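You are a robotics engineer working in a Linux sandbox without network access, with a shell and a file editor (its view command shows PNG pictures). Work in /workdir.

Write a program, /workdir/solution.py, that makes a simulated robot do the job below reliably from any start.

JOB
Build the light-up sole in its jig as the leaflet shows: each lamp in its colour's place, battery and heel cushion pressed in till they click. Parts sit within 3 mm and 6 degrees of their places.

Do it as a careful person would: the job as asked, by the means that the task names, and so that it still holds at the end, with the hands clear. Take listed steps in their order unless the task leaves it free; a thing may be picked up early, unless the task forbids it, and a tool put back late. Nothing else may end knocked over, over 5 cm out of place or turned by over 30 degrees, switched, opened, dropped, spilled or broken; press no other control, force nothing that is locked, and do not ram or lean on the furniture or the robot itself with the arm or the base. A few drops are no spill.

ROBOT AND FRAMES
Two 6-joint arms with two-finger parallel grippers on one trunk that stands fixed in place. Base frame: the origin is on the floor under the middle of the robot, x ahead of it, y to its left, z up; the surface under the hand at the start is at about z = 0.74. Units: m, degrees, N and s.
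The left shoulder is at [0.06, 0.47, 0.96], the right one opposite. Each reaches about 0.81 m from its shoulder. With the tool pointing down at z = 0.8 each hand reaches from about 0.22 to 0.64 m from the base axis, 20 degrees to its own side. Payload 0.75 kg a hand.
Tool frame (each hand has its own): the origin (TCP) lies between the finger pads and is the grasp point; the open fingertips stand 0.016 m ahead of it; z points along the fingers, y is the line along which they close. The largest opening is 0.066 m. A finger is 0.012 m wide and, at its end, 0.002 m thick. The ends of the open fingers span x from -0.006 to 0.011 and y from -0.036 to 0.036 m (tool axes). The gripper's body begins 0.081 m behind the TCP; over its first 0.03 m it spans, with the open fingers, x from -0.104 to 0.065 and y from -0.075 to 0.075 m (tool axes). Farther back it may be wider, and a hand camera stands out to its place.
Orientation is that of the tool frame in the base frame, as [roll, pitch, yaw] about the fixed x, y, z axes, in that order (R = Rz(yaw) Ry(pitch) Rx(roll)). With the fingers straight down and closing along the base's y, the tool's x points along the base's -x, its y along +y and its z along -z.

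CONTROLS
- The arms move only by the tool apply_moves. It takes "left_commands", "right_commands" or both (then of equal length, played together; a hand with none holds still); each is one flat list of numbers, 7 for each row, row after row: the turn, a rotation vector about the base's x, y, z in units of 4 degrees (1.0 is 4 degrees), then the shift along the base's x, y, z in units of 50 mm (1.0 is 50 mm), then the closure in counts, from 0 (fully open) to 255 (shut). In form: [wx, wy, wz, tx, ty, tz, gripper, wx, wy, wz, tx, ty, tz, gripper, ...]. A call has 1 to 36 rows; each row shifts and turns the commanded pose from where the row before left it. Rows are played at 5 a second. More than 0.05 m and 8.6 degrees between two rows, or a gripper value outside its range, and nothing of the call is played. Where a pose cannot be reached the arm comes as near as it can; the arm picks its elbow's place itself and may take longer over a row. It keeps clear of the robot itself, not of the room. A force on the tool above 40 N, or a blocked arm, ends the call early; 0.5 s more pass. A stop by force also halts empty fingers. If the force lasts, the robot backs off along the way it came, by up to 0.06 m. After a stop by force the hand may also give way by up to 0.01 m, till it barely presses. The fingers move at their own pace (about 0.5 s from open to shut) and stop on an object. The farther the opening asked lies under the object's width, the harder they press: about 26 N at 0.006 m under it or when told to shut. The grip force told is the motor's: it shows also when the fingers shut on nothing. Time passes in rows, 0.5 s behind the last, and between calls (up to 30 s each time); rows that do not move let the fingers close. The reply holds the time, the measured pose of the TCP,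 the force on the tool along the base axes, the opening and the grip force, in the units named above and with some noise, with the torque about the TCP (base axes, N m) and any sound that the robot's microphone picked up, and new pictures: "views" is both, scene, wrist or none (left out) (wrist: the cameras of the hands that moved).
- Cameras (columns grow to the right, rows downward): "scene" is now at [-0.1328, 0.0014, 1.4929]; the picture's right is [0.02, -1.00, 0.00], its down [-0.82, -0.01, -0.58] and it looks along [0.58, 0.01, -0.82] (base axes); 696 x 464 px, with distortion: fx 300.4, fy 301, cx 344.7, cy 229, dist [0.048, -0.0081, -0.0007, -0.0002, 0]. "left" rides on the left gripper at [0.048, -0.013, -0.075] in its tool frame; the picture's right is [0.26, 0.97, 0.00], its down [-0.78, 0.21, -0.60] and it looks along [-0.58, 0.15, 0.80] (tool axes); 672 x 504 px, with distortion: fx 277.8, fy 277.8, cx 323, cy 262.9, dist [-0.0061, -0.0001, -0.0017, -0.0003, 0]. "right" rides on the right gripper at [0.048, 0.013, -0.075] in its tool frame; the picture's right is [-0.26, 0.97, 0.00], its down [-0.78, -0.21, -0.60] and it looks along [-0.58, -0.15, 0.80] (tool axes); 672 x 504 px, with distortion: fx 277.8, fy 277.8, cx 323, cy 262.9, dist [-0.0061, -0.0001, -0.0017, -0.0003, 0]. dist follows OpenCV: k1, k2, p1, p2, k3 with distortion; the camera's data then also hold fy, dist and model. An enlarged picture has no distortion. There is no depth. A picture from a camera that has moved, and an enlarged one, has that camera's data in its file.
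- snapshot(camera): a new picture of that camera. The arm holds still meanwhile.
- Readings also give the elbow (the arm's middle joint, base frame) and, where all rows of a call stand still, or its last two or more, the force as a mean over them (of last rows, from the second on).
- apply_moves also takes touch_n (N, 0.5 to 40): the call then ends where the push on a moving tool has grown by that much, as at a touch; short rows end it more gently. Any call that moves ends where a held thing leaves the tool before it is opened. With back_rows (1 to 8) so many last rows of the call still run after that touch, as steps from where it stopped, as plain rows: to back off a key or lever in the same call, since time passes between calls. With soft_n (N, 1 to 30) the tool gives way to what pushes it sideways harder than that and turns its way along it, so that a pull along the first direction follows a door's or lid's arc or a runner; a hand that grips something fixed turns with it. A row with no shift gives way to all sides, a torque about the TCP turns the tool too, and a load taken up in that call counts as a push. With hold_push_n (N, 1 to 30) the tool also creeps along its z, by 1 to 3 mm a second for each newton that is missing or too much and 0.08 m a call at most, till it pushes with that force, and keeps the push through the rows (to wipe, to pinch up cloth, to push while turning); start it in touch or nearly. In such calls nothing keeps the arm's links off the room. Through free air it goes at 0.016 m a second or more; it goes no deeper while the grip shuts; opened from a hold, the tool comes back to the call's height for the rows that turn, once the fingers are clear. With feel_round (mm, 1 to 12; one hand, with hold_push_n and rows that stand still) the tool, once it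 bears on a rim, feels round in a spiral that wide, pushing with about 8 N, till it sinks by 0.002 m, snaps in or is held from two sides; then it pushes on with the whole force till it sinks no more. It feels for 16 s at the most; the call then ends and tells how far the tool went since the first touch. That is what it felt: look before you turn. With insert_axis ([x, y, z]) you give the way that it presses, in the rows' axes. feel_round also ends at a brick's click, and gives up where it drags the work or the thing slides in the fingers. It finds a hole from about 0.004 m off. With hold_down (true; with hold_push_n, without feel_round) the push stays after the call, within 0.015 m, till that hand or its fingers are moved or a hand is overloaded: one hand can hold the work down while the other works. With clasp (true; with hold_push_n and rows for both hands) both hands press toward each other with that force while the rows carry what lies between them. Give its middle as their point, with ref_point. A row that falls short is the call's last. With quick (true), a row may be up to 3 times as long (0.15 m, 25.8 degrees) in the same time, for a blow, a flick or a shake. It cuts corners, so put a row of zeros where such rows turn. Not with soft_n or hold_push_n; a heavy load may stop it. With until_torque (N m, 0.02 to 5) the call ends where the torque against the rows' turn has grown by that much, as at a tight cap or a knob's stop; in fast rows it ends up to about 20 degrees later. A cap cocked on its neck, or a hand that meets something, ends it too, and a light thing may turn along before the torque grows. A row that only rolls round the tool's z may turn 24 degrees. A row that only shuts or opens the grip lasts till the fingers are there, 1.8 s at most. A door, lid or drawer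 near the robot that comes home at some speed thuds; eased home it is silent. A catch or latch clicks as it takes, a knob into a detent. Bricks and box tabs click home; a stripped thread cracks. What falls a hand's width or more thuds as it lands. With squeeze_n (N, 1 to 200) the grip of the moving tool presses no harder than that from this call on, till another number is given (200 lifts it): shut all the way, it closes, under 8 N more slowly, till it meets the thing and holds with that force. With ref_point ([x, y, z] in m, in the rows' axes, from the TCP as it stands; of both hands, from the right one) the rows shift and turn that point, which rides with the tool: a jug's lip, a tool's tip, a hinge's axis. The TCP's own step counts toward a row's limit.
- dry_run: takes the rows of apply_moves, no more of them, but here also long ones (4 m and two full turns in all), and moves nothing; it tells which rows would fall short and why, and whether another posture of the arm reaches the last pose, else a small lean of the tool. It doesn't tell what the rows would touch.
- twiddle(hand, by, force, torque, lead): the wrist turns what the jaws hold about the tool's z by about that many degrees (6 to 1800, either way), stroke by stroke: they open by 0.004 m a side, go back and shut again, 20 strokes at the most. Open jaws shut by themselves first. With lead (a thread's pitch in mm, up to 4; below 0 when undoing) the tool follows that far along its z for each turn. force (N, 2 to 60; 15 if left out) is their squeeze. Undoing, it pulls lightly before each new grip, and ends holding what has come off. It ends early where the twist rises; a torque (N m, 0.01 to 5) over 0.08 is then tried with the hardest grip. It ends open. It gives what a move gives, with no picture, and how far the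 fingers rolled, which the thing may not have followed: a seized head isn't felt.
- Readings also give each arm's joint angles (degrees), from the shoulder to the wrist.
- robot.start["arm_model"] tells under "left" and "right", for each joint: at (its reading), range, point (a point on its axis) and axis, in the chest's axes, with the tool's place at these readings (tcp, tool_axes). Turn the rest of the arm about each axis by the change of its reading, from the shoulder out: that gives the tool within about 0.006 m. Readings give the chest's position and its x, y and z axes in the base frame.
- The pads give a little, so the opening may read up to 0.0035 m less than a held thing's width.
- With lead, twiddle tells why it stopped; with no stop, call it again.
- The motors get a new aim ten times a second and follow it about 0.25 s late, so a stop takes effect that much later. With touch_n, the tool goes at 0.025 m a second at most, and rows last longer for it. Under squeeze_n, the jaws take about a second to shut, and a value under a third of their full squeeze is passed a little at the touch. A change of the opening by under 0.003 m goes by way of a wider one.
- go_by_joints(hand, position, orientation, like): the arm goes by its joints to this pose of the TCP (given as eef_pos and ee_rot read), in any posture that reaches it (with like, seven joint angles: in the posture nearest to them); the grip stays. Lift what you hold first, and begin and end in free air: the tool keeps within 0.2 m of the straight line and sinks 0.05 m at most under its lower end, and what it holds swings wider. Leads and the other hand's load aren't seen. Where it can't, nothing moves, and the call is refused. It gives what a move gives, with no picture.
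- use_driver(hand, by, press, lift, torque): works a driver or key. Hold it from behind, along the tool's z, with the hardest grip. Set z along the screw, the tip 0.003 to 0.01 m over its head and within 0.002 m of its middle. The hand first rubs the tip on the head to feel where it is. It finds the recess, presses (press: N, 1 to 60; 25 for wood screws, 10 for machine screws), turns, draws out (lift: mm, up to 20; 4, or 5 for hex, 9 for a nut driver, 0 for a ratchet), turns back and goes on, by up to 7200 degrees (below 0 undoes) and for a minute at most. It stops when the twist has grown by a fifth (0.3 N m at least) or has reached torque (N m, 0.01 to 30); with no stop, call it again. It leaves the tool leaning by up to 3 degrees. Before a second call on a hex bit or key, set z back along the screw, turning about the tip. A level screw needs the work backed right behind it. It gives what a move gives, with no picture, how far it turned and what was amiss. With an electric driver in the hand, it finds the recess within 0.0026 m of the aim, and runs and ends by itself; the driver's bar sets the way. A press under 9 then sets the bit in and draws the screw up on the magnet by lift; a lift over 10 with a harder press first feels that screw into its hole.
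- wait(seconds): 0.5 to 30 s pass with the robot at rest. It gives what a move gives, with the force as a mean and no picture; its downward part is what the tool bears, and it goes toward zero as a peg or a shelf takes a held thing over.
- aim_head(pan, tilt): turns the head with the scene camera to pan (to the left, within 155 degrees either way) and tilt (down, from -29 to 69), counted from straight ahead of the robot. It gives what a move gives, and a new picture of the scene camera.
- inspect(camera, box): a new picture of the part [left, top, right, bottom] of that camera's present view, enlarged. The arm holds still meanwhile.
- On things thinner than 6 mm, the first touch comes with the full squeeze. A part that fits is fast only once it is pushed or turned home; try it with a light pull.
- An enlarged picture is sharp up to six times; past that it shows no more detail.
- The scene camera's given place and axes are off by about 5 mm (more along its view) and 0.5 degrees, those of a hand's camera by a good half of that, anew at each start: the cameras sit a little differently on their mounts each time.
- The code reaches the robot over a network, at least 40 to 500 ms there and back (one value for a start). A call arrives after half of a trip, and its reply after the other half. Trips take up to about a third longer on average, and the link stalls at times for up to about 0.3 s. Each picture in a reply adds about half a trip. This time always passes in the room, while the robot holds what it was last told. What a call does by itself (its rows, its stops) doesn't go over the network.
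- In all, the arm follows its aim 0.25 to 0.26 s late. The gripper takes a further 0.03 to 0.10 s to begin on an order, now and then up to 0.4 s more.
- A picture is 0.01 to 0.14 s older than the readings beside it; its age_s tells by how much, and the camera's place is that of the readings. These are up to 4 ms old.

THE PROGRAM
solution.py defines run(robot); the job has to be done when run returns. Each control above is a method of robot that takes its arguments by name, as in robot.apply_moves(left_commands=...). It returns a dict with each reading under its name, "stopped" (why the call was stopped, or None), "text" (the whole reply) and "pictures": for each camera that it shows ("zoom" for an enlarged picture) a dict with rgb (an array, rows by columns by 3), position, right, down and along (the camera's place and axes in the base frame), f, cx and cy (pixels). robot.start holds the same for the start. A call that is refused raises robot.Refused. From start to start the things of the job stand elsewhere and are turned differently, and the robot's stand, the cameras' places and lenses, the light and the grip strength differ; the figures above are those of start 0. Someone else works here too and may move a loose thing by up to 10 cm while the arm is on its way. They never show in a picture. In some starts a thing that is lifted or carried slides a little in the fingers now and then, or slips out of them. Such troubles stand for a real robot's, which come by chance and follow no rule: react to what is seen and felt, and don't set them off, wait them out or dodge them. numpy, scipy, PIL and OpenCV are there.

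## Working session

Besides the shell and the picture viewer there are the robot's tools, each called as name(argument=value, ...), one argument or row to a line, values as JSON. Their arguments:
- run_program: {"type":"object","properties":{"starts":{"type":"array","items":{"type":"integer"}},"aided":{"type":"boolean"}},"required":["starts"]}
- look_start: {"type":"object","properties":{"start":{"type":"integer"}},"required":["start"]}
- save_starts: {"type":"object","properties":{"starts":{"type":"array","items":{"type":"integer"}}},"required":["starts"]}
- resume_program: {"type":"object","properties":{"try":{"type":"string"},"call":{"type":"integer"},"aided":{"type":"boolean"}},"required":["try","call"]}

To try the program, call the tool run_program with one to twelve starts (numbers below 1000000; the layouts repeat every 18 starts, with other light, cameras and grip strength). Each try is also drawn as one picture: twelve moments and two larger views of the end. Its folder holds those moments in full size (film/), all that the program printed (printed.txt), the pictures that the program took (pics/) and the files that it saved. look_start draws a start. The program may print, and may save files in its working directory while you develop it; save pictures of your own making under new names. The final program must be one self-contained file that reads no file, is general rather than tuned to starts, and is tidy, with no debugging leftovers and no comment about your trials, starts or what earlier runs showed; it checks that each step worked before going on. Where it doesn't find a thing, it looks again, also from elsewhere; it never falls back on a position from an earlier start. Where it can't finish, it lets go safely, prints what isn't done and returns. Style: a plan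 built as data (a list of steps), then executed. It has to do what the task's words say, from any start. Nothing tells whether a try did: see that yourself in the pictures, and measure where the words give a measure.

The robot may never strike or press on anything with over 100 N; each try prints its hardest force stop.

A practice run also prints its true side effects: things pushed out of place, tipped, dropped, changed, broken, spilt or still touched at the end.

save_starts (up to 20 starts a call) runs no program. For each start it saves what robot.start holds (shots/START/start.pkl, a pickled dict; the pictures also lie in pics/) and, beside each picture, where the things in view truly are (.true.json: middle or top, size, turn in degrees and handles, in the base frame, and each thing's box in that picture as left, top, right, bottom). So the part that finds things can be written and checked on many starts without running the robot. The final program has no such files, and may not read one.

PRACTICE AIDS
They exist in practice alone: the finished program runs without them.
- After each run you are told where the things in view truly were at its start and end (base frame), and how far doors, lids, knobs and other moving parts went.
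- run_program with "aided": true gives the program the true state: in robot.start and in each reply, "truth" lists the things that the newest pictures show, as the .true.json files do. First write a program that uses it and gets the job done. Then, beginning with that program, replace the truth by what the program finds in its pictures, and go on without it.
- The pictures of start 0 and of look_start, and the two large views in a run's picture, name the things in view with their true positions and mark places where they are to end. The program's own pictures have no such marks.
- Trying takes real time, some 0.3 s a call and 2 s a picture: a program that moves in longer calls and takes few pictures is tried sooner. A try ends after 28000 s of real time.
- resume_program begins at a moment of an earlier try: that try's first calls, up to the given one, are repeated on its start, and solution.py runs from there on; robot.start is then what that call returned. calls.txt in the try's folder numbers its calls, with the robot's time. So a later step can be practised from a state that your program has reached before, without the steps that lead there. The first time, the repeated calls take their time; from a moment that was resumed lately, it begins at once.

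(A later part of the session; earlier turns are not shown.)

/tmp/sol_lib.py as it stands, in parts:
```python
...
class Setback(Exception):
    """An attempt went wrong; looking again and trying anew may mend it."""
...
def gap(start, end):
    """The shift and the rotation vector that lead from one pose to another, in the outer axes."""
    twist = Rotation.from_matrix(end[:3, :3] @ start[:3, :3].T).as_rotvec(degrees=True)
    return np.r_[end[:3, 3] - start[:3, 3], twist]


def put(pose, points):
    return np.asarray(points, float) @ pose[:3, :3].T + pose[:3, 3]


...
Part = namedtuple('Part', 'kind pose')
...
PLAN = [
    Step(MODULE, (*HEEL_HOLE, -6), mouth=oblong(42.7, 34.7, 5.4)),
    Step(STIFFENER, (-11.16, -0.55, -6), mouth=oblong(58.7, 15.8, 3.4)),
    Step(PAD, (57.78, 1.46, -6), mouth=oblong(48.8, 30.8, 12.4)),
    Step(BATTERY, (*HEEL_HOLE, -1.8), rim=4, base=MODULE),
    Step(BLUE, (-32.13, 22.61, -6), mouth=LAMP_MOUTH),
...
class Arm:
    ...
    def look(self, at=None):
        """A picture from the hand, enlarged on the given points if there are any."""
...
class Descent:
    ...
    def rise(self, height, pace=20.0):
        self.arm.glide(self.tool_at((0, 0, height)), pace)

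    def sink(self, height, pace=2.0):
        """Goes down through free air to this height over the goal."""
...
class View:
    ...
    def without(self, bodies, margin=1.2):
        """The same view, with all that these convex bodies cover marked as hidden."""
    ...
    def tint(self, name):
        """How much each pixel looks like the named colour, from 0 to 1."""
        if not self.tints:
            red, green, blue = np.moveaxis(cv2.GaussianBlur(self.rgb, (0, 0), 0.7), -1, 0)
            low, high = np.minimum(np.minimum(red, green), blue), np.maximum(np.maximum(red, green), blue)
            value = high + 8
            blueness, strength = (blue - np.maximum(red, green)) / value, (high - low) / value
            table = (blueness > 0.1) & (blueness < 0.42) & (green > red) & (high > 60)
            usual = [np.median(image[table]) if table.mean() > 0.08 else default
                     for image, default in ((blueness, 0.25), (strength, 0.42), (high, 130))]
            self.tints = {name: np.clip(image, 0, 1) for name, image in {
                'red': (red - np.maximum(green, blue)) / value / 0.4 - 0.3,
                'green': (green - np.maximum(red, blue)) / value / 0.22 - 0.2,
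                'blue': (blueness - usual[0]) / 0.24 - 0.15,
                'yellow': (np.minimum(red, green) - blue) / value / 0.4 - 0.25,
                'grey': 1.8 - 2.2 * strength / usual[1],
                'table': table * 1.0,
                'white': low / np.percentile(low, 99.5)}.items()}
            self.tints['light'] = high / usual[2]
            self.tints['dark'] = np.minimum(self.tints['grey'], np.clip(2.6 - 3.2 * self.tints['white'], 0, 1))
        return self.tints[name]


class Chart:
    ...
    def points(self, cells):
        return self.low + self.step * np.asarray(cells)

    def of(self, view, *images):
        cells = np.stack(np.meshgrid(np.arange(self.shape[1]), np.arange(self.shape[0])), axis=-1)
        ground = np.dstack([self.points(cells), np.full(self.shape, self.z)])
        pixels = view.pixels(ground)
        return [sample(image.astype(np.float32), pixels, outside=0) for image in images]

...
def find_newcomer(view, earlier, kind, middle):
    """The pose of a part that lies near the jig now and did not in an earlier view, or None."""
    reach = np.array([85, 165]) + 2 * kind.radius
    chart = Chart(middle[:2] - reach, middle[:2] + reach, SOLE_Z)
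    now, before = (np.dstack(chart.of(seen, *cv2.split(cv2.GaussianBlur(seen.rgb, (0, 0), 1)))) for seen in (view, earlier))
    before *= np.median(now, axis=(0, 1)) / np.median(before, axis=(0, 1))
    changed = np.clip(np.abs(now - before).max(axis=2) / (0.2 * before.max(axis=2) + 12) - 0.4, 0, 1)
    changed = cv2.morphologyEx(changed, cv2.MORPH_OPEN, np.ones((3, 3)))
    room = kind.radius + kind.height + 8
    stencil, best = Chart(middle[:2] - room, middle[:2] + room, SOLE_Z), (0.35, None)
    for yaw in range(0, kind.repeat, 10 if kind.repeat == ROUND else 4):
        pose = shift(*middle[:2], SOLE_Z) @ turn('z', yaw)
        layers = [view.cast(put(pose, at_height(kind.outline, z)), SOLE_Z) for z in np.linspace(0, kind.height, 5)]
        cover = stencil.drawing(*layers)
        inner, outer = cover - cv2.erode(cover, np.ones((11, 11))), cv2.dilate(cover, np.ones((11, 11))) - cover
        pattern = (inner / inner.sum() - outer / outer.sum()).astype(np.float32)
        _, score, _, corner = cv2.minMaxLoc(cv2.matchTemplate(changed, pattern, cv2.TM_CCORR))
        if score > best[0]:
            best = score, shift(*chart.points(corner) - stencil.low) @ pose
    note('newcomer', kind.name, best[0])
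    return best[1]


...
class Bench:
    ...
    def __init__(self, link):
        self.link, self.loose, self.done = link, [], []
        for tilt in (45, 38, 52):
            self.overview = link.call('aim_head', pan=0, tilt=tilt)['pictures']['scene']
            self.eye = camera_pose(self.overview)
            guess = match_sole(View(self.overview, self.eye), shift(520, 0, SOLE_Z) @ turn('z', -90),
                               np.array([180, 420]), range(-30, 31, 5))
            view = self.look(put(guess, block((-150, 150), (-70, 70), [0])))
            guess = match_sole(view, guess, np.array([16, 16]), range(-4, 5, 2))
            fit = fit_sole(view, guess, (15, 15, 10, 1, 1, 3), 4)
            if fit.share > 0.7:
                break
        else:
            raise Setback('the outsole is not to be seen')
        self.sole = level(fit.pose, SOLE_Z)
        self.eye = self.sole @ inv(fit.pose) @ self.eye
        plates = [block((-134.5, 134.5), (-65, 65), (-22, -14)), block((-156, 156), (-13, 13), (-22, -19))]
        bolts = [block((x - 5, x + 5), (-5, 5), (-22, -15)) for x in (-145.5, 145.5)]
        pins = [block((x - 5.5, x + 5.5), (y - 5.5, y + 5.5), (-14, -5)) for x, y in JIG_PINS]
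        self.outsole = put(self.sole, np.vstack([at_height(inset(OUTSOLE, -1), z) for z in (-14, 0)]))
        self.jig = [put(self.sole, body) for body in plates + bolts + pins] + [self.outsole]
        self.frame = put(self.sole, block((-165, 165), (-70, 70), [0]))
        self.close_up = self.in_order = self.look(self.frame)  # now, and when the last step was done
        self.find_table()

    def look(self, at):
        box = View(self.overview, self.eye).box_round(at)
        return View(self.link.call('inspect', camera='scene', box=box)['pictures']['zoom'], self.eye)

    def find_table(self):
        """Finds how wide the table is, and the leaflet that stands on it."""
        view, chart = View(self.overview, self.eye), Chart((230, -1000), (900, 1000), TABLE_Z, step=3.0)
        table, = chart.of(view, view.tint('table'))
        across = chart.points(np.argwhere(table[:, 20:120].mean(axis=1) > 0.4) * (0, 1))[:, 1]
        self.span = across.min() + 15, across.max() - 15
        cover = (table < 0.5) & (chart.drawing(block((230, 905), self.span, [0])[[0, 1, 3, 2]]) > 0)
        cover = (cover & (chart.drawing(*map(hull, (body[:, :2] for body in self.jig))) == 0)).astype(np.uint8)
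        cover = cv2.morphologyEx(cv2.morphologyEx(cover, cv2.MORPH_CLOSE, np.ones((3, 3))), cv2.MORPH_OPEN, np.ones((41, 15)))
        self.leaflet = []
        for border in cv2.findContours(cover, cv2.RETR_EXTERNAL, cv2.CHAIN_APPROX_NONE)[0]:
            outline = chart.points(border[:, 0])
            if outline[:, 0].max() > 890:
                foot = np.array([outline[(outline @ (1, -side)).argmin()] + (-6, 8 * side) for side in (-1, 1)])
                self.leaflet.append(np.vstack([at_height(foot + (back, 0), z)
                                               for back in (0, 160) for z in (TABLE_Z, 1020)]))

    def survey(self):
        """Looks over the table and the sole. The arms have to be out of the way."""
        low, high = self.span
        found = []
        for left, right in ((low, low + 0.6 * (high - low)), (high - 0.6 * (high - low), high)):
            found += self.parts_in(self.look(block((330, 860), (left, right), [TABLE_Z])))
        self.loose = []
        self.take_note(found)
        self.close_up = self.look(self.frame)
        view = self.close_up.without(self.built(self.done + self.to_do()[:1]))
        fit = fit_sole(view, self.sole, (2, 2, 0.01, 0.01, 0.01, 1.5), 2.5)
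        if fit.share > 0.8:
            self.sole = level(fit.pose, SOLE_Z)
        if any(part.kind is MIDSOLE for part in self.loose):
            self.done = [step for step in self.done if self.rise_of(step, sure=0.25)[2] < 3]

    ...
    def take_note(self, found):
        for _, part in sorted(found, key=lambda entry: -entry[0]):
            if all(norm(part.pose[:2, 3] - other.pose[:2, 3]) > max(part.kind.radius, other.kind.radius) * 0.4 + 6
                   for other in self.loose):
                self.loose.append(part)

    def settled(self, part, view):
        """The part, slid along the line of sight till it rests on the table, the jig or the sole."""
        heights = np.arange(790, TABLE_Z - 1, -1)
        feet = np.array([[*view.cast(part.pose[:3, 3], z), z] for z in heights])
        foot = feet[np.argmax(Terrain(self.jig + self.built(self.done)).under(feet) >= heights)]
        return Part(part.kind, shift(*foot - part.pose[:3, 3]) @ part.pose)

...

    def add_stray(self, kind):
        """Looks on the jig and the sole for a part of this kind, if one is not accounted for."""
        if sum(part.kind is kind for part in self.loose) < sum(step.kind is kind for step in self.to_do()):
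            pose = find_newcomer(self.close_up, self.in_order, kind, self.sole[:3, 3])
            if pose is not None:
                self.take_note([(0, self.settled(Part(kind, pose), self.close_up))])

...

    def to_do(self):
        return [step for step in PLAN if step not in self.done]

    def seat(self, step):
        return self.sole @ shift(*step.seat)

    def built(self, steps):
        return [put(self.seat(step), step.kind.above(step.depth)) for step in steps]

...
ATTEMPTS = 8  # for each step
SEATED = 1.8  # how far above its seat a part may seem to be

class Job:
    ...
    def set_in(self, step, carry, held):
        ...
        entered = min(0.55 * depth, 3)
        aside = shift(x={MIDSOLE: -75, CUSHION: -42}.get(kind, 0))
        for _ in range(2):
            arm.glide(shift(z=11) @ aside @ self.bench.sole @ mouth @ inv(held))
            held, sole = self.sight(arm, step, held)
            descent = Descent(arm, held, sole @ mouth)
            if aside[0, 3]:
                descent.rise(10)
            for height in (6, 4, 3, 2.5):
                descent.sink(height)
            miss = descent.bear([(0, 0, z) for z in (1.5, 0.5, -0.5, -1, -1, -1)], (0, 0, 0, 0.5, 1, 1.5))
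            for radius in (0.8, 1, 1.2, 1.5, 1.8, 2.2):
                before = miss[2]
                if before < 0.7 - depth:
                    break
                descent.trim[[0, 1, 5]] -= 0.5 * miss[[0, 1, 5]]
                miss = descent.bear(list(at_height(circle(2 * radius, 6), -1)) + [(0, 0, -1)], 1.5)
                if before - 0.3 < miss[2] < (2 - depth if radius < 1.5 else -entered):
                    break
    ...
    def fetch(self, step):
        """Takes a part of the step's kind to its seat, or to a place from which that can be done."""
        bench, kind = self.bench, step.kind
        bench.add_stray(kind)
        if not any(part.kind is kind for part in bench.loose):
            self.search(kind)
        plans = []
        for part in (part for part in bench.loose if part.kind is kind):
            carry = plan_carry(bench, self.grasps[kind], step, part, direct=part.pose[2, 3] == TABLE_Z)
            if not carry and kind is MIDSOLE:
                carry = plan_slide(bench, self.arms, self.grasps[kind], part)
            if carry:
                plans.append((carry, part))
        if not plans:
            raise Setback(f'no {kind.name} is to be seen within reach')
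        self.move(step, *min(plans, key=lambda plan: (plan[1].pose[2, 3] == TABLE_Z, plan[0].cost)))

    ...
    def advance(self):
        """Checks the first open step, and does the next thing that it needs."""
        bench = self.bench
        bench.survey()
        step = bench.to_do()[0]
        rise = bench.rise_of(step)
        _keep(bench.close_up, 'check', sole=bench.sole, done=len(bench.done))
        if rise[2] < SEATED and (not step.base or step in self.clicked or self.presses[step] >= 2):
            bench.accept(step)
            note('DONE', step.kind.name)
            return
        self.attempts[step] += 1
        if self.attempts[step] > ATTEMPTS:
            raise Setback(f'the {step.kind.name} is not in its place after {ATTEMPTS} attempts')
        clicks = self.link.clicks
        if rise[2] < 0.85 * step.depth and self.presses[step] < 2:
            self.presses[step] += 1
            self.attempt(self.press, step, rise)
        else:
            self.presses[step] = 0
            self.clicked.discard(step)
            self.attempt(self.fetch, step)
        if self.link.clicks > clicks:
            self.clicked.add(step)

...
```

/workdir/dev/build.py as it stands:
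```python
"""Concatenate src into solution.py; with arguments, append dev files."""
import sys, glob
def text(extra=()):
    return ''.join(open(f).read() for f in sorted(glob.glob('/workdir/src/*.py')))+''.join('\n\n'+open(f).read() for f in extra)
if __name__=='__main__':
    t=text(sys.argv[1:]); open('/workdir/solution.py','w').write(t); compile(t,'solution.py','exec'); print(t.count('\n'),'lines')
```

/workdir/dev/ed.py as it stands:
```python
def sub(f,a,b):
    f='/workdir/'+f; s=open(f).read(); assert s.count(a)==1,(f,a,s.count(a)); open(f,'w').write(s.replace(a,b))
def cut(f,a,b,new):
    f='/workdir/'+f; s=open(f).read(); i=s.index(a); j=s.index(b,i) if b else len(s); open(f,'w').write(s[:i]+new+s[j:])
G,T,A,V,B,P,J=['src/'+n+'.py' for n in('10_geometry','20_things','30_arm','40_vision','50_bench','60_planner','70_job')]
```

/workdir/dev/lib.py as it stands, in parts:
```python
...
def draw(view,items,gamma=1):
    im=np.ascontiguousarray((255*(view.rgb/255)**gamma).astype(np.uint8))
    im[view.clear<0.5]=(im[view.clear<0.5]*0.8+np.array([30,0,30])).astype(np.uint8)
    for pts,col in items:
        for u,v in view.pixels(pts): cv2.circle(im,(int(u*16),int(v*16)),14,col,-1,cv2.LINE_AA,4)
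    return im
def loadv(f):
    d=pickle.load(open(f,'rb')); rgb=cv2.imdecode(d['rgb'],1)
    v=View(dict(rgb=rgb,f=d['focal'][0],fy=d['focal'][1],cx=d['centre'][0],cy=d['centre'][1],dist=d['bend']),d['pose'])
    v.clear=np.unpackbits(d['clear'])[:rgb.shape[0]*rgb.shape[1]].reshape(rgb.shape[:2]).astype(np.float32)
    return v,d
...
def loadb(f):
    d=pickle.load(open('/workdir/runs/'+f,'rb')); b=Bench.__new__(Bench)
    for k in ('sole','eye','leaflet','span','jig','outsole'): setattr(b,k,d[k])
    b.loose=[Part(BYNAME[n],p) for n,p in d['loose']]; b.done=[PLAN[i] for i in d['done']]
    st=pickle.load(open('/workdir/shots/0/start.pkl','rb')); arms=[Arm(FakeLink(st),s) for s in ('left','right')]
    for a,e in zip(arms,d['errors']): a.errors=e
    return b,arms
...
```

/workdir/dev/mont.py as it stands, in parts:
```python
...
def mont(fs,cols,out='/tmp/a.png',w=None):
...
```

```bash
cd /workdir/dev && cp -r ../src /tmp/src_v3 && python3 - <<'E'
from ed import *
sub(V,"""            table = (blueness > 0.1) & (blueness < 0.42) & (green > red) & (high > 60)
            usual = [np.median(image[table]) if table.mean() > 0.08 else default
                     for image, default in ((blueness, 0.25), (strength, 0.42), (high, 130))]
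""","""            bluish = (blueness > 0.07) & (blueness < 0.42) & (green > red) & (high > 60)
            usual = [np.median(image[bluish]) if bluish.mean() > 0.08 else default  # those of the table
                     for image, default in ((blueness, 0.25), (strength, 0.42), (high, 130))]
""")
sub(V,"""'table': table * 1.0,""","""'table': 1.0 * (bluish & (np.abs(blueness - usual[0]) < 0.09)),""")
sub(B,"""        across = chart.points(np.argwhere(table[:, 20:120].mean(axis=1) > 0.4) * (0, 1))[:, 1]
""","""        patches = cv2.connectedComponents((table > 0.5).astype(np.uint8))[1]
        table = patches == 1 + np.bincount(patches.ravel(), minlength=2)[1:].argmax()
        across = chart.low[1] + chart.step * np.flatnonzero(table[:, 20:120].mean(axis=1) > 0.4)
        if len(across) < 100:
            raise Setback('the table is not to be seen')
""")
sub(B,"cover = (table < 0.5) & (chart","cover = ~table & (chart")
sub(B,"""        self.close_up = self.in_order = self.look(self.frame)  # now, and when the last step was done
""","""        self.close_up = self.look(self.frame)
        self.stages = [self.close_up]  # how the sole looked before each step
""")
cut(B,"    def add_stray","    def to_do","""    def add_stray(self, step):
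        \"\"\"Looks on the jig and the sole for the step's part, if one of its kind is not accounted for.\"\"\"
        kind, index = step.kind, PLAN.index(step)
        if sum(part.kind is kind for part in self.loose) < sum(other.kind is kind for other in self.to_do()):
            known = self.built([other for other in self.done if other in PLAN[index:]])
            known += [put(part.pose, part.kind.corners) for part in self.loose]
            pose = find_newcomer(self.close_up.without(known, margin=0), self.stages[index], kind, self.sole[:3, 3])
            if pose is not None:
                self.take_note([(0, self.settled(Part(kind, pose), self.close_up))])

    def accept(self, step):
        self.done.append(step)
        if len(self.done) == len(self.stages):
            self.stages.append(self.close_up)

""")
sub(V,"""    changed = cv2.morphologyEx(changed, cv2.MORPH_OPEN, np.ones((3, 3)))
""","""    colour = 1 - view.tint('table') if kind.tint == 'grey' else np.minimum(2 * view.tint(kind.tint), 1)
    changed = cv2.morphologyEx(changed * chart.of(view, view.clear * colour)[0], cv2.MORPH_OPEN, np.ones((3, 3)))
""")
sub(J,"bench.add_stray(kind)","bench.add_stray(step)")
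sub(J,"""            for height in (6, 4, 3, 2.5):
                descent.sink(height)
""","""            for height in (6, 4, 3):
                descent.sink(height)
            for _ in range(5):
                if norm(descent.sink(2.5)[:2]) < 1:
                    break
""")
sub(J,"""        if rise[2] < SEATED and (not""","""        if rise[2] < SEATED[self.presses[step] > 0] and (not""")
sub(J,"""SEATED = 1.8  # how far above its seat a part may seem to be""","""SEATED = 1.8, 2.6  # how far above its seat a part may seem to be, before and after it is pressed""")
E
python3 - <<'E'
from lib import *
from PIL import Image
for d in sorted(glob.glob('/workdir/runs/02[012]*')):
    f=sorted(glob.glob(d+'/pics/*_scene.png'))[1]
    pic=json.load(open(f[:-3]+'json')); pic['rgb']=np.array(Image.open(f).convert('RGB'))
    bs=sorted(glob.glob(d+'/b*.pkl'))
    if not bs: continue
    b,_=loadb(bs[0].split('runs/')[1]); b.overview=pic; old=b.span; b.find_table(); print(d[-12:],np.array(old),np.array(b.span),[l[[0,1],:2].ravel() for l in b.leaflet])
# stray in start 18
d='/workdir/runs/022_start18'
print(open(d+'/notes.txt').read()[-1800:])
print([f.split('/')[-1] for f in sorted(glob.glob(d+'/v*check.pkl'))])
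E
```

```text
/022_start18 [-556.  611.] [-556.  611.] [array([ 713., -162.,  710.,  271.])]
/022_start20 [-451.  719.] [-451.  716.] [array([725., -96., 704., 340.])]
/022_start22 [-604.  563.] [-604.  563.] [array([ 695., -237.,  659.,  202.])]
/022_start23 [-649.  854.] [-646.  521.] [array([ 716., -222.,  722.,  214.])]
/022_start24 [-460.  707.] [-460.  707.] [array([731., -51., 734., 382.])]
/022_start26 [-553.  614.] [-553.  614.] [array([704., -81., 695., 358.])]
/022_start32 [-544.  623.] [-544.  623.] [array([ 737., -120.,  737.,  310.])]
/022_start33 [-358.  812.] [-358.  812.] [array([722.,  42., 710., 472.])]
/022_start34 [-457.  713.] [-457.  713.] [array([737., -51., 728., 385.])]
/022_start35 [-454.  716.] [-454.  716.] [array([704.,  66., 692., 496.])]
62 0.46 1.89 2.55
[272] newcomer stiffener 0.35
[286] SETBACK no stiffener is to be seen within reach
[289] rise flasher module 1.0 -0.2 0.12 0.49
[289] rise forefoot pad 1.0 -0.21 0.33 0.45
[289] rise battery 1.0 -0.78 -0.55 0.32
[289] rise blue lamp 0.77 -0.16 -0.13 0.14
[289] rise stiffener 0.63 0.47 1.89 2.55
[289] newcomer stiffener 0.35
[303] SETBACK no stiffener is to be seen within reach
[306] rise flasher module 1.0 -0.2 0.11 0.48
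[306] rise forefoot pad 1.0 -0.22 0.34 0.45
[306] rise battery 1.0 -0.78 -0.56 0.32
[306] rise blue lamp 0.79 -0.16 -0.12 0.15
[306] rise stiffener 0.63 0.47 1.88 2.55
[306] newcomer stiffener 0.35
[320] SETBACK no stiffener is to be seen within reach
[323] rise flasher module 1.0 -0.21 0.12 0.49
[323] rise forefoot pad 1.0 -0.22 0.35 0.45
[323] rise battery 1.0 -0.79 -0.56 0.32
[323] rise blue lamp 0.79 -0.14 -0.11 0.14
[323] rise stiffener 0.62 0.46 1.88 2.54
[323] newcomer stiffener 0.35
[337] SETBACK no stiffener is to be seen within reach
[340] rise flasher module 1.0 -0.2 0.11 0.49
[340] rise forefoot pad 1.0 -0.23 0.35 0.46
[340] rise battery 1.0 -0.78 -0.56 0.32
[340] rise blue lamp 0.79 -0.16 -0.13 0.14
[340] rise stiffener 0.63 0.45 1.89 2.54
[340] newcomer stiffener 0.35
[354] SETBACK no stiffener is to be seen within reach
[357] rise flasher module 1.0 -0.2 0.1 0.49
[357] rise forefoot pad 1.0 -0.22 0.36 0.43
[357] rise battery 1.0 -0.78 -0.56 0.32
[357] rise blue lamp 0.81 -0.14 -0.11 0.15
[357] rise stiffener 0.62 0.47 1.89 2.57
[357] newcomer stiffener 0.35
[371] SETBACK no stiffener is to be seen within reach
[374] rise flasher module 1.0 -0.17 0.1 0.47
[374] rise forefoot pad 1.0 -0.23 0.35 0.45
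[374] rise battery 1.0 -0.79 -0.55 0.32
[374] rise blue lamp 0.77 -0.15 -0.12 0.15
[374] rise stiffener 0.62 0.46 1.89 2.55

['v0047_check.pkl', 'v0074_check.pkl', 'v0077_check.pkl', 'v0108_check.pkl', 'v0111_check.pkl', 'v0130_check.pkl', 'v0156_check.pkl', 'v0159_check.pkl', 'v0185_check.pkl', 'v0200_check.pkl', 'v0203_check.pkl', 'v0227_check.pkl', 'v0230_check.pkl', 'v0255_check.pkl', 'v0272_check.pkl', 'v0289_check.pkl', 'v0306_check.pkl', 'v0323_check.pkl', 'v0340_check.pkl', 'v0357_check.pkl', 'v0374_check.pkl']
```

```bash
cd /workdir/dev && python3 - <<'E'
from ed import *
sub(V,"""(np.abs(blueness - usual[0]) < 0.09)),""","""(blueness > 0.55 * usual[0])),""")
E
python3 - <<'E'
from lib import *
from PIL import Image
for d in sorted(glob.glob('/workdir/runs/022*')):
    f=sorted(glob.glob(d+'/pics/*_scene.png'))[1]
    pic=json.load(open(f[:-3]+'json')); pic['rgb']=np.array(Image.open(f).convert('RGB'))
    bs=sorted(glob.glob(d+'/b*.pkl'))
    b,_=loadb(bs[0].split('runs/')[1]); b.overview=pic; old=b.span; b.find_table(); print(d[-12:],np.array(old),np.array(b.span),[l[[0,1],:2].ravel() for l in b.leaflet])
d='/workdir/runs/022_start18/'
import lib; lib.note=print
b,arms=loadb('022_start18/b0272.pkl'); print([s.kind.name for s in b.done])
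b.close_up=loadv(d+'v0272_check.pkl')[0]; b.stages=[loadv(d+f'v{n:04d}_check.pkl')[0] for n in(47,74)]
n=len(b.loose); b.add_stray(PLAN[1]); print([(p.kind.name,gap(b.seat(PLAN[1]),p.pose)) for p in b.loose[n:]])
im=draw(b.close_up,[(put(p.pose,p.kind.corners),(255,0,255)) for p in b.loose[n:]])
mont([cv2.resize(im[120:340,120:520],None,fx=3,fy=3)],1,w=1200)
E
```

```text
/022_start18 [-556.  611.] [-556.  611.] [array([ 713., -162.,  710.,  271.])]
/022_start20 [-451.  719.] [-451.  716.] [array([725., -96., 704., 340.])]
/022_start22 [-604.  563.] [-604.  563.] [array([ 698., -237.,  659.,  202.])]
/022_start23 [-649.  854.] [-646.  521.] [array([ 716., -222.,  722.,  214.])]
/022_start24 [-460.  707.] [-460.  707.] [array([731., -54., 734., 382.])]
/022_start26 [-553.  614.] [-553.  614.] [array([704., -81., 695., 358.])]
/022_start32 [-544.  623.] [-544.  623.] [array([ 740., -126.,  737.,  310.])]
/022_start33 [-358.  812.] [-358.  812.] [array([722.,  42., 710., 472.])]
/022_start34 [-457.  713.] [-457.  713.] [array([737., -51., 728., 385.])]
/022_start35 [-454.  716.] [-454.  716.] [array([710.,  63., 695., 499.])]
['flasher module', 'forefoot pad', 'battery', 'blue lamp']
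newcomer stiffener 0.6407082080841064
[('stiffener', array([ -3.73,   2.5 ,   6.  ,   0.  ,   0.  , 173.64]))]
```

View /tmp/a.png

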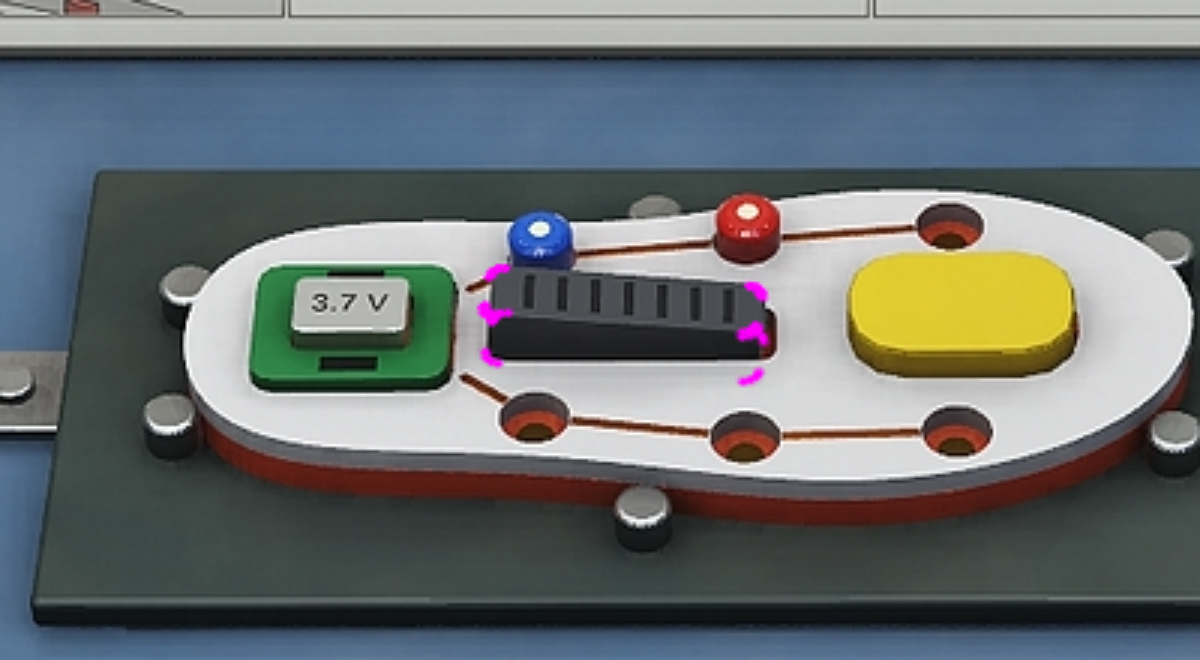

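```bash
cd /workdir && python3 dev/build.py dev/hook.py dev/x7.py
```

```text
1642 lines
```

run_program(
  starts=[24,23,33,18,25,28,30,31,37,39,45,47],
)

```text
start 24: the program ran to its end; ended at 836 s after 513 calls; force stops 0; side effects: none; picture: runs/025_start24/film.png
truly, at the start (base frame, m): flasher module middle [0.682, 0.234, 0.745], turned 149.0 degrees; sole stiffener middle [0.397, 0.274, 0.747], turned 3.0 degrees; forefoot pad middle [0.361, 0.366, 0.747], turned -91.0 degrees; lamp capsule middle [0.433, -0.078, 0.747], turned 142.0 degrees; lamp capsule middle [0.58, -0.227, 0.747], turned -180.0 degrees; lamp capsule middle [0.447, 0.055, 0.747], turned -84.0 degrees; lamp capsule middle [0.529, 0.307, 0.747], turned 174.0 degrees; lamp capsule middle [0.396, 0.085, 0.747], turned 106.0 degrees; lamp capsule middle [0.666, 0.073, 0.747], turned -49.0 degrees; midsole middle [0.709, -0.225, 0.748], turned 54.0 degrees; flasher battery middle [0.404, 0.342, 0.745], turned -97.0 degrees; heel cushion middle [0.421, 0.515, 0.745], turned 17.0 degrees; outsole middle [0.555, 0.13, 0.755], turned -90.0 degrees
truly, at the end (base frame, m): flasher module middle [0.554, 0.201, 0.761], turned 90.0 degrees; sole stiffener middle [0.553, 0.142, 0.763], turned 90.0 degrees; forefoot pad middle [0.556, 0.073, 0.763], turned -90.0 degrees; lamp capsule middle [0.529, 0.163, 0.764], turned 164.0 degrees; lamp capsule middle [0.523, 0.118, 0.763], turned -138.0 degrees; lamp capsule middle [0.577, 0.163, 0.763], turned -64.0 degrees; lamp capsule middle [0.525, 0.075, 0.763], turned 167.0 degrees; lamp capsule middle [0.581, 0.119, 0.763], turned 136.0 degrees; lamp capsule middle [0.586, 0.075, 0.763], turned 15.0 degrees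; midsole middle [0.553, 0.131, 0.77], turned -89.0 degrees; flasher battery middle [0.554, 0.201, 0.766], turned -89.0 degrees; heel cushion middle [0.552, 0.202, 0.78], turned -52.0 degrees
The sole is built.

start 23: the program ran to its end; ended at 1050 s after 628 calls; force stops 0; side effects: none; picture: runs/025_start23/film.png
truly, at the start (base frame, m): flasher module middle [0.276, 0.178, 0.745], turned 36.0 degrees; sole stiffener middle [0.522, 0.112, 0.747], turned -163.0 degrees; forefoot pad middle [0.714, 0.31, 0.747], turned -133.0 degrees; lamp capsule middle [0.459, 0.02, 0.747], turned 109.0 degrees; lamp capsule middle [0.444, -0.459, 0.747], turned -169.0 degrees; lamp capsule middle [0.432, -0.214, 0.747], turned 15.0 degrees; lamp capsule middle [0.548, -0.256, 0.747], turned 15.0 degrees; lamp capsule middle [0.446, -0.259, 0.747], turned -118.0 degrees; lamp capsule middle [0.435, -0.106, 0.747], turned 20.0 degrees; midsole middle [0.719, -0.402, 0.748], turned 175.0 degrees; flasher battery middle [0.411, 0.247, 0.745], turned -122.0 degrees; heel cushion middle [0.418, 0.083, 0.745], turned -23.0 degrees; outsole middle [0.555, -0.07, 0.755], turned -90.0 degrees
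truly, at the end (base frame, m): flasher module middle [0.308, 0.054, 0.745], turned -45.0 degrees; sole stiffener middle [0.553, -0.06, 0.763], turned -89.0 degrees; forefoot pad middle [0.556, -0.128, 0.763], turned 92.0 degrees; lamp capsule middle [0.581, -0.082, 0.763], turned 91.0 degrees; lamp capsule middle [0.523, -0.083, 0.763], turned -133.0 degrees; lamp capsule middle [0.525, -0.127, 0.763], turned 29.0 degrees; lamp capsule middle [0.576, -0.038, 0.763], turned 38.0 degrees; lamp capsule middle [0.529, -0.039, 0.763], turned -95.0 degrees; lamp capsule middle [0.587, -0.126, 0.763], turned 0.0 degrees; midsole middle [0.709, -0.403, 0.748], turned 177.0 degrees; flasher battery middle [0.308, 0.054, 0.75], turned 134.0 degrees; heel cushion middle [0.418, 0.083, 0.745], turned -23.0 degrees
[171] SETBACK the forefoot pad is no longer where it was
Putting the midsole back: the midsole has slid in the fingers.
Giving up: the flasher module is not in its place after 8 attempts. Not done: flasher module, battery, midsole, heel cushion.

start 33: the program ran to its end; ended at 1061 s after 541 calls; force stops 0; side effects: none; picture: runs/025_start33/film.png
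truly, at the start (base frame, m): flasher module middle [0.439, 0.112, 0.745], turned -7.0 degrees; sole stiffener middle [0.474, 0.4, 0.747], turned -40.0 degrees; forefoot pad middle [0.427, 0.249, 0.747], turned -153.0 degrees; lamp capsule middle [0.348, -0.005, 0.747], turned 160.0 degrees; lamp capsule middle [0.672, 0.199, 0.747], turned 24.0 degrees; lamp capsule middle [0.329, 0.175, 0.747], turned -7.0 degrees; lamp capsule middle [0.383, 0.11, 0.747], turned -174.0 degrees; lamp capsule middle [0.401, -0.032, 0.747], turned 20.0 degrees; lamp capsule middle [0.647, 0.1, 0.747], turned -53.0 degrees; midsole middle [0.674, -0.166, 0.748], turned 28.0 degrees; flasher battery middle [0.558, 0.529, 0.745], turned -86.0 degrees; heel cushion middle [0.332, 0.411, 0.745], turned 39.0 degrees; outsole middle [0.555, 0.23, 0.755], turned -90.0 degrees
truly, at the end (base frame, m): flasher module middle [0.553, 0.3, 0.761], turned 91.0 degrees; sole stiffener middle [0.553, 0.24, 0.763], turned -89.0 degrees; forefoot pad middle [0.556, 0.171, 0.763], turned -89.0 degrees; lamp capsule middle [0.529, 0.261, 0.763], turned -168.0 degrees; lamp capsule middle [0.587, 0.174, 0.763], turned 25.0 degrees; lamp capsule middle [0.525, 0.173, 0.763], turned -36.0 degrees; lamp capsule middle [0.576, 0.262, 0.763], turned -145.0 degrees; lamp capsule middle [0.581, 0.218, 0.763], turned 51.0 degrees; lamp capsule middle [0.523, 0.217, 0.763], turned -11.0 degrees; midsole middle [0.554, 0.23, 0.77], turned -88.0 degrees; flasher battery middle [0.553, 0.3, 0.766], turned -89.0 degrees; heel cushion middle [0.552, 0.301, 0.78], turned -17.0 degrees
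Putting the midsole back: the midsole has slid in the fingers.
The sole is built.

start 18: the program ran to its end; ended at 954 s after 533 calls; force stops 0; side effects: none; picture: runs/025_start18/film.png
truly, at the start (base frame, m): flasher module middle [0.403, 0.099, 0.745], turned 72.0 degrees; sole stiffener middle [0.588, 0.345, 0.747], turned 167.0 degrees; forefoot pad middle [0.655, 0.228, 0.747], turned -148.0 degrees; lamp capsule middle [0.352, -0.193, 0.747], turned 78.0 degrees; lamp capsule middle [0.499, 0.051, 0.747], turned 55.0 degrees; lamp capsule middle [0.535, -0.239, 0.747], turned 109.0 degrees; lamp capsule middle [0.408, -0.029, 0.747], turned 159.0 degrees; lamp capsule middle [0.459, -0.009, 0.747], turned -132.0 degrees; lamp capsule middle [0.444, -0.084, 0.747], turned -163.0 degrees; midsole middle [0.61, -0.269, 0.748], turned -93.0 degrees; flasher battery middle [0.526, 0.207, 0.745], turned -64.0 degrees; heel cushion middle [0.482, 0.104, 0.745], turned -2.0 degrees; outsole middle [0.605, 0.03, 0.755], turned -90.0 degrees
truly, at the end (base frame, m): flasher module middle [0.604, 0.1, 0.761], turned 90.0 degrees; sole stiffener middle [0.603, 0.04, 0.763], turned -90.0 degrees; forefoot pad middle [0.605, -0.029, 0.763], turned -90.0 degrees; lamp capsule middle [0.579, 0.061, 0.763], turned 129.0 degrees; lamp capsule middle [0.636, -0.026, 0.763], turned 55.0 degrees; lamp capsule middle [0.574, -0.027, 0.763], turned 131.0 degrees; lamp capsule middle [0.626, 0.062, 0.763], turned 169.0 degrees; lamp capsule middle [0.631, 0.018, 0.763], turned -146.0 degrees; lamp capsule middle [0.573, 0.017, 0.763], turned -153.0 degrees; midsole middle [0.604, 0.03, 0.77], turned -89.0 degrees; flasher battery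 middle [0.604, 0.1, 0.766], turned -89.0 degrees; heel cushion middle [0.603, 0.101, 0.78], turned -3.0 degrees
Putting the stiffener back: the stiffener has slid in the fingers.
The sole is built.

start 25: the program ran to its end; ended at 192 s after 108 calls; force stops 0; side effects: none; picture: runs/025_start25/film.png
truly, at the start (base frame, m): flasher module middle [0.355, 0.316, 0.745], turned -156.0 degrees; sole stiffener middle [0.654, 0.147, 0.747], turned 160.0 degrees; forefoot pad middle [0.53, 0.414, 0.747], turned 82.0 degrees; lamp capsule middle [0.453, -0.041, 0.747], turned 99.0 degrees; lamp capsule middle [0.357, -0.245, 0.747], turned -130.0 degrees; lamp capsule middle [0.403, 0.056, 0.747], turned -10.0 degrees; lamp capsule middle [0.458, 0.083, 0.747], turned -89.0 degrees; lamp capsule middle [0.401, 0.017, 0.747], turned 105.0 degrees; lamp capsule middle [0.699, -0.207, 0.747], turned -99.0 degrees; midsole middle [0.543, -0.382, 0.748], turned -179.0 degrees; flasher battery middle [0.396, 0.253, 0.745], turned -109.0 degrees; heel cushion middle [0.526, 0.209, 0.745], turned -50.0 degrees; outsole middle [0.555, 0.03, 0.755], turned -90.0 degrees
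truly, at the end (base frame, m): flasher module middle [0.554, 0.101, 0.761], turned -90.0 degrees; sole stiffener middle [0.682, 0.092, 0.747], turned 165.0 degrees; forefoot pad middle [0.53, 0.414, 0.747], turned 82.0 degrees; lamp capsule middle [0.453, -0.041, 0.747], turned 99.0 degrees; lamp capsule middle [0.357, -0.245, 0.747], turned -130.0 degrees; lamp capsule middle [0.403, 0.056, 0.747], turned -10.0 degrees; lamp capsule middle [0.458, 0.083, 0.747], turned -89.0 degrees; lamp capsule middle [0.401, 0.017, 0.747], turned 105.0 degrees; lamp capsule middle [0.699, -0.207, 0.747], turned -99.0 degrees; midsole middle [0.543, -0.382, 0.748], turned -179.0 degrees; flasher battery middle [0.396, 0.253, 0.745], turned -109.0 degrees; heel cushion middle [0.526, 0.209, 0.745], turned -50.0 degrees
[82] SETBACK the stiffener is no longer where it was
[87] SETBACK no stiffener is to be seen within reach
[90] SETBACK no stiffener is to be seen within reach
[93] SETBACK no stiffener is to be seen within reach
[96] SETBACK no stiffener is to be seen within reach
[99] SETBACK no stiffener is to be seen within reach
[102] SETBACK no stiffener is to be seen within reach
[105] SETBACK no stiffener is to be seen within reach
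Giving up: the stiffener is not in its place after 8 attempts. Not done: stiffener, forefoot pad, battery, blue lamp, red lamp, green lamp, red lamp, green lamp, blue lamp, midsole, heel cushion.

start 28: the program ran to its end; ended at 935 s after 529 calls; force stops 0; side effects: none; picture: runs/025_start28/film.png
truly, at the start (base frame, m): flasher module middle [0.457, 0.099, 0.745], turned -142.0 degrees; sole stiffener middle [0.386, -0.013, 0.747], turned -112.0 degrees; forefoot pad middle [0.609, 0.157, 0.747], turned -41.0 degrees; lamp capsule middle [0.438, -0.157, 0.747], turned 65.0 degrees; lamp capsule middle [0.459, -0.003, 0.747], turned 104.0 degrees; lamp capsule middle [0.568, -0.415, 0.747], turned 150.0 degrees; lamp capsule middle [0.428, -0.093, 0.747], turned -51.0 degrees; lamp capsule middle [0.441, -0.302, 0.747], turned -1.0 degrees; lamp capsule middle [0.311, -0.335, 0.747], turned 97.0 degrees; midsole middle [0.607, -0.3, 0.748], turned -2.0 degrees; flasher battery middle [0.543, 0.113, 0.745], turned -63.0 degrees; heel cushion middle [0.433, 0.193, 0.745], turned 91.0 degrees; outsole middle [0.555, -0.07, 0.755], turned -90.0 degrees
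truly, at the end (base frame, m): flasher module middle [0.553, 0.0, 0.761], turned -90.0 degrees; sole stiffener middle [0.553, -0.06, 0.763], turned -89.0 degrees; forefoot pad middle [0.556, -0.129, 0.763], turned -89.0 degrees; lamp capsule middle [0.581, -0.082, 0.763], turned 64.0 degrees; lamp capsule middle [0.586, -0.126, 0.763], turned 80.0 degrees; lamp capsule middle [0.525, -0.127, 0.763], turned 170.0 degrees; lamp capsule middle [0.576, -0.038, 0.763], turned -42.0 degrees; lamp capsule middle [0.529, -0.039, 0.763], turned 31.0 degrees; lamp capsule middle [0.523, -0.083, 0.763], turned 125.0 degrees; midsole middle [0.554, -0.07, 0.77], turned -89.0 degrees; flasher battery middle [0.553, 0.0, 0.766], turned -89.0 degrees; heel cushion middle [0.552, 0.001, 0.78], turned 99.0 degrees
The sole is built.

start 30: the program ran to its end; ended at 909 s after 503 calls; force stops 0; side effects: none; picture: runs/025_start30/film.png
truly, at the start (base frame, m): flasher module middle [0.392, 0.011, 0.745], turned 134.0 degrees; sole stiffener middle [0.427, -0.104, 0.747], turned -134.0 degrees; forefoot pad middle [0.535, 0.2, 0.747], turned 70.0 degrees; lamp capsule middle [0.307, -0.188, 0.747], turned -176.0 degrees; lamp capsule middle [0.291, -0.14, 0.747], turned 30.0 degrees; lamp capsule middle [0.354, -0.179, 0.747], turned 66.0 degrees; lamp capsule middle [0.406, -0.175, 0.747], turned 77.0 degrees; lamp capsule middle [0.646, -0.165, 0.747], turned 62.0 degrees; lamp capsule middle [0.626, -0.263, 0.747], turned 27.0 degrees; midsole middle [0.516, -0.308, 0.748], turned 119.0 degrees; flasher battery middle [0.612, 0.275, 0.745], turned -65.0 degrees; heel cushion middle [0.375, 0.195, 0.745], turned -99.0 degrees; outsole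 middle [0.555, -0.02, 0.755], turned -90.0 degrees
truly, at the end (base frame, m): flasher module middle [0.555, 0.05, 0.761], turned -90.0 degrees; forefoot pad middle [0.555, -0.078, 0.763], turned 90.0 degrees; lamp capsule middle [0.529, 0.012, 0.763], turned -94.0 degrees; lamp capsule middle [0.523, -0.032, 0.763], turned 49.0 degrees; lamp capsule middle [0.524, -0.076, 0.763], turned 75.0 degrees; midsole middle [0.554, -0.02, 0.77], turned -91.0 degrees; flasher battery middle [0.555, 0.05, 0.766], turned -90.0 degrees; heel cushion middle [0.555, 0.051, 0.78], turned -49.0 degrees
[450] STOP stopped in row 19 (left hand): the held thing left the tool; the commanded pose is now the measured one []
[450] SETBACK the left arm was stopped in row 19 (left hand): the held thing left the tool; the commanded pose is now the measured one
The sole is built.

start 31: the program ran to its end; ended at 858 s after 530 calls; force stops 0; side effects: none; picture: runs/025_start31/film.png
truly, at the start (base frame, m): flasher module middle [0.341, 0.285, 0.745], turned -97.0 degrees; sole stiffener middle [0.49, 0.31, 0.747], turned 67.0 degrees; forefoot pad middle [0.657, 0.348, 0.747], turned 22.0 degrees; lamp capsule middle [0.434, 0.047, 0.747], turned -154.0 degrees; lamp capsule middle [0.615, -0.063, 0.747], turned 17.0 degrees; lamp capsule middle [0.41, 0.002, 0.747], turned -44.0 degrees; lamp capsule middle [0.7, 0.195, 0.747], turned 140.0 degrees; lamp capsule middle [0.386, 0.055, 0.747], turned -180.0 degrees; lamp capsule middle [0.536, -0.081, 0.747], turned -172.0 degrees; midsole middle [0.574, -0.269, 0.748], turned -143.0 degrees; flasher battery middle [0.53, 0.492, 0.745], turned -104.0 degrees; heel cushion middle [0.461, 0.163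, 0.745], turned -55.0 degrees; outsole middle [0.555, 0.13, 0.755], turned -90.0 degrees
truly, at the end (base frame, m): flasher module middle [0.554, 0.201, 0.761], turned -89.0 degrees; sole stiffener middle [0.553, 0.141, 0.763], turned 91.0 degrees; forefoot pad middle [0.556, 0.072, 0.763], turned -89.0 degrees; lamp capsule middle [0.581, 0.118, 0.763], turned -133.0 degrees; lamp capsule middle [0.523, 0.118, 0.763], turned 8.0 degrees; lamp capsule middle [0.576, 0.162, 0.763], turned -23.0 degrees; lamp capsule middle [0.525, 0.074, 0.763], turned 149.0 degrees; lamp capsule middle [0.529, 0.162, 0.763], turned -160.0 degrees; midsole middle [0.554, 0.131, 0.77], turned -89.0 degrees; heel cushion middle [0.553, 0.202, 0.78], turned -33.0 degrees
The sole is built.

start 37: the program ran to its end; ended at 969 s after 558 calls; force stops 0; side effects: none; picture: runs/025_start37/film.png
truly, at the start (base frame, m): flasher module middle [0.522, 0.222, 0.745], turned 109.0 degrees; sole stiffener middle [0.641, 0.236, 0.747], turned 179.0 degrees; forefoot pad middle [0.492, 0.312, 0.747], turned -132.0 degrees; lamp capsule middle [0.619, -0.251, 0.747], turned -71.0 degrees; lamp capsule middle [0.395, 0.023, 0.747], turned 58.0 degrees; lamp capsule middle [0.647, -0.204, 0.747], turned 80.0 degrees; lamp capsule middle [0.535, -0.27, 0.747], turned 128.0 degrees; lamp capsule middle [0.576, -0.165, 0.747], turned 132.0 degrees; lamp capsule middle [0.475, -0.055, 0.747], turned 158.0 degrees; midsole middle [0.371, -0.213, 0.748], turned 112.0 degrees; flasher battery middle [0.563, 0.382, 0.745], turned -112.0 degrees; heel cushion middle [0.762, 0.32, 0.745], turned 173.0 degrees; outsole middle [0.555, 0.03, 0.755], turned -90.0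 degrees
truly, at the end (base frame, m): flasher module middle [0.553, 0.1, 0.761], turned 90.0 degrees; sole stiffener middle [0.553, 0.04, 0.763], turned 91.0 degrees; lamp capsule middle [0.529, 0.061, 0.763], turned -11.0 degrees; lamp capsule middle [0.586, -0.026, 0.763], turned 38.0 degrees; lamp capsule middle [0.525, -0.027, 0.763], turned 87.0 degrees; lamp capsule middle [0.523, 0.017, 0.763], turned 168.0 degrees; midsole middle [0.552, 0.029, 0.77], turned -89.0 degrees; heel cushion middle [0.552, 0.1, 0.78], turned 123.0 degrees
[49] SETBACK the flasher module is no longer where it was
The sole is built.

start 39: the program ran to its end; ended at 835 s after 503 calls; force stops 0; side effects: none; picture: runs/025_start39/film.png
truly, at the start (base frame, m): flasher module middle [0.421, 0.102, 0.745], turned 93.0 degrees; sole stiffener middle [0.321, 0.323, 0.747], turned 24.0 degrees; forefoot pad middle [0.474, 0.218, 0.747], turned -114.0 degrees; lamp capsule middle [0.356, -0.268, 0.747], turned -108.0 degrees; lamp capsule middle [0.447, -0.206, 0.747], turned -166.0 degrees; lamp capsule middle [0.337, -0.081, 0.747], turned -168.0 degrees; lamp capsule middle [0.478, -0.171, 0.747], turned -153.0 degrees; lamp capsule middle [0.366, -0.232, 0.747], turned -45.0 degrees; midsole middle [0.582, -0.268, 0.748], turned -107.0 degrees; flasher battery middle [0.388, 0.339, 0.745], turned -71.0 degrees; heel cushion middle [0.636, 0.217, 0.745], turned -136.0 degrees; outsole middle [0.555, 0.03, 0.755], turned -90.0 degrees
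truly, at the end (base frame, m): flasher module middle [0.557, 0.101, 0.761], turned 89.0 degrees; sole stiffener middle [0.555, 0.041, 0.763], turned 89.0 degrees; forefoot pad middle [0.555, -0.028, 0.763], turned -90.0 degrees; lamp capsule middle [0.531, 0.063, 0.763], turned 8.0 degrees; lamp capsule middle [0.524, -0.025, 0.763], turned -149.0 degrees; lamp capsule middle [0.578, 0.062, 0.763], turned -141.0 degrees; lamp capsule middle [0.524, 0.019, 0.763], turned 4.0 degrees; midsole middle [0.554, 0.031, 0.77], turned -91.0 degrees; flasher battery middle [0.557, 0.101, 0.766], turned -91.0 degrees; heel cushion middle [0.555, 0.102, 0.78], turned -134.0 degrees
The sole is built.

start 45: the program ran to its end; ended at 971 s after 510 calls; force stops 0; side effects: none; picture: runs/025_start45/film.png
truly, at the start (base frame, m): flasher module middle [0.518, 0.337, 0.745], turned -86.0 degrees; sole stiffener middle [0.387, 0.316, 0.747], turned -22.0 degrees; forefoot pad middle [0.624, 0.559, 0.747], turned 6.0 degrees; lamp capsule middle [0.485, -0.252, 0.747], turned 65.0 degrees; lamp capsule middle [0.456, 0.08, 0.747], turned 25.0 degrees; lamp capsule middle [0.585, -0.024, 0.747], turned -81.0 degrees; lamp capsule middle [0.635, 0.091, 0.747], turned -78.0 degrees; lamp capsule middle [0.428, 0.19, 0.747], turned -25.0 degrees; lamp capsule middle [0.402, -0.148, 0.747], turned 103.0 degrees; midsole middle [0.649, -0.262, 0.748], turned 85.0 degrees; flasher battery middle [0.448, 0.377, 0.745], turned -133.0 degrees; heel cushion middle [0.395, 0.489, 0.745], turned 150.0 degrees; outsole middle [0.555, 0.13, 0.755], turned -90.0 degrees
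truly, at the end (base frame, m): flasher module middle [0.553, 0.201, 0.761], turned -89.0 degrees; sole stiffener middle [0.553, 0.141, 0.763], turned 91.0 degrees; forefoot pad middle [0.556, 0.072, 0.763], turned -89.0 degrees; lamp capsule middle [0.529, 0.162, 0.764], turned 108.0 degrees; lamp capsule middle [0.586, 0.074, 0.763], turned 47.0 degrees; lamp capsule middle [0.525, 0.074, 0.763], turned -80.0 degrees; lamp capsule middle [0.576, 0.162, 0.763], turned -68.0 degrees; lamp capsule middle [0.581, 0.118, 0.763], turned -23.0 degrees; lamp capsule middle [0.523, 0.118, 0.763], turned 103.0 degrees; midsole middle [0.552, 0.13, 0.77], turned -89.0 degrees; flasher battery middle [0.553, 0.201, 0.766], turned -91.0 degrees; heel cushion middle [0.552, 0.201, 0.78], turned 80.0 degrees
[49] SETBACK the flasher module is no longer where it was
The sole is built.

start 47: the program ran to its end; ended at 1052 s after 500 calls; force stops 0; side effects: none; picture: runs/025_start47/film.png
truly, at the start (base frame, m): flasher module middle [0.547, 0.231, 0.745], turned 154.0 degrees; sole stiffener middle [0.371, -0.056, 0.747], turned -26.0 degrees; forefoot pad middle [0.657, 0.164, 0.747], turned -150.0 degrees; lamp capsule middle [0.376, -0.103, 0.747], turned -60.0 degrees; lamp capsule middle [0.486, -0.22, 0.747], turned 119.0 degrees; lamp capsule middle [0.664, -0.091, 0.747], turned 176.0 degrees; lamp capsule middle [0.514, -0.265, 0.747], turned -133.0 degrees; lamp capsule middle [0.455, -0.06, 0.747], turned -128.0 degrees; lamp capsule middle [0.536, -0.218, 0.747], turned 77.0 degrees; midsole middle [0.671, -0.322, 0.748], turned 113.0 degrees; flasher battery middle [0.452, 0.183, 0.745], turned -64.0 degrees; heel cushion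 middle [0.304, 0.074, 0.745], turned 118.0 degrees; outsole middle [0.555, -0.02, 0.755], turned -90.0 degrees
truly, at the end (base frame, m): flasher module middle [0.555, 0.05, 0.761], turned 90.0 degrees; lamp capsule middle [0.529, 0.011, 0.763], turned -39.0 degrees; lamp capsule middle [0.524, -0.033, 0.763], turned 143.0 degrees; lamp capsule middle [0.525, -0.077, 0.763], turned 126.0 degrees; midsole middle [0.553, -0.021, 0.77], turned -90.0 degrees; flasher battery middle [0.555, 0.05, 0.766], turned -90.0 degrees; heel cushion middle [0.553, 0.05, 0.78], turned 151.0 degrees
[455] SETBACK the jaws missed the heel cushion
The sole is built.
```

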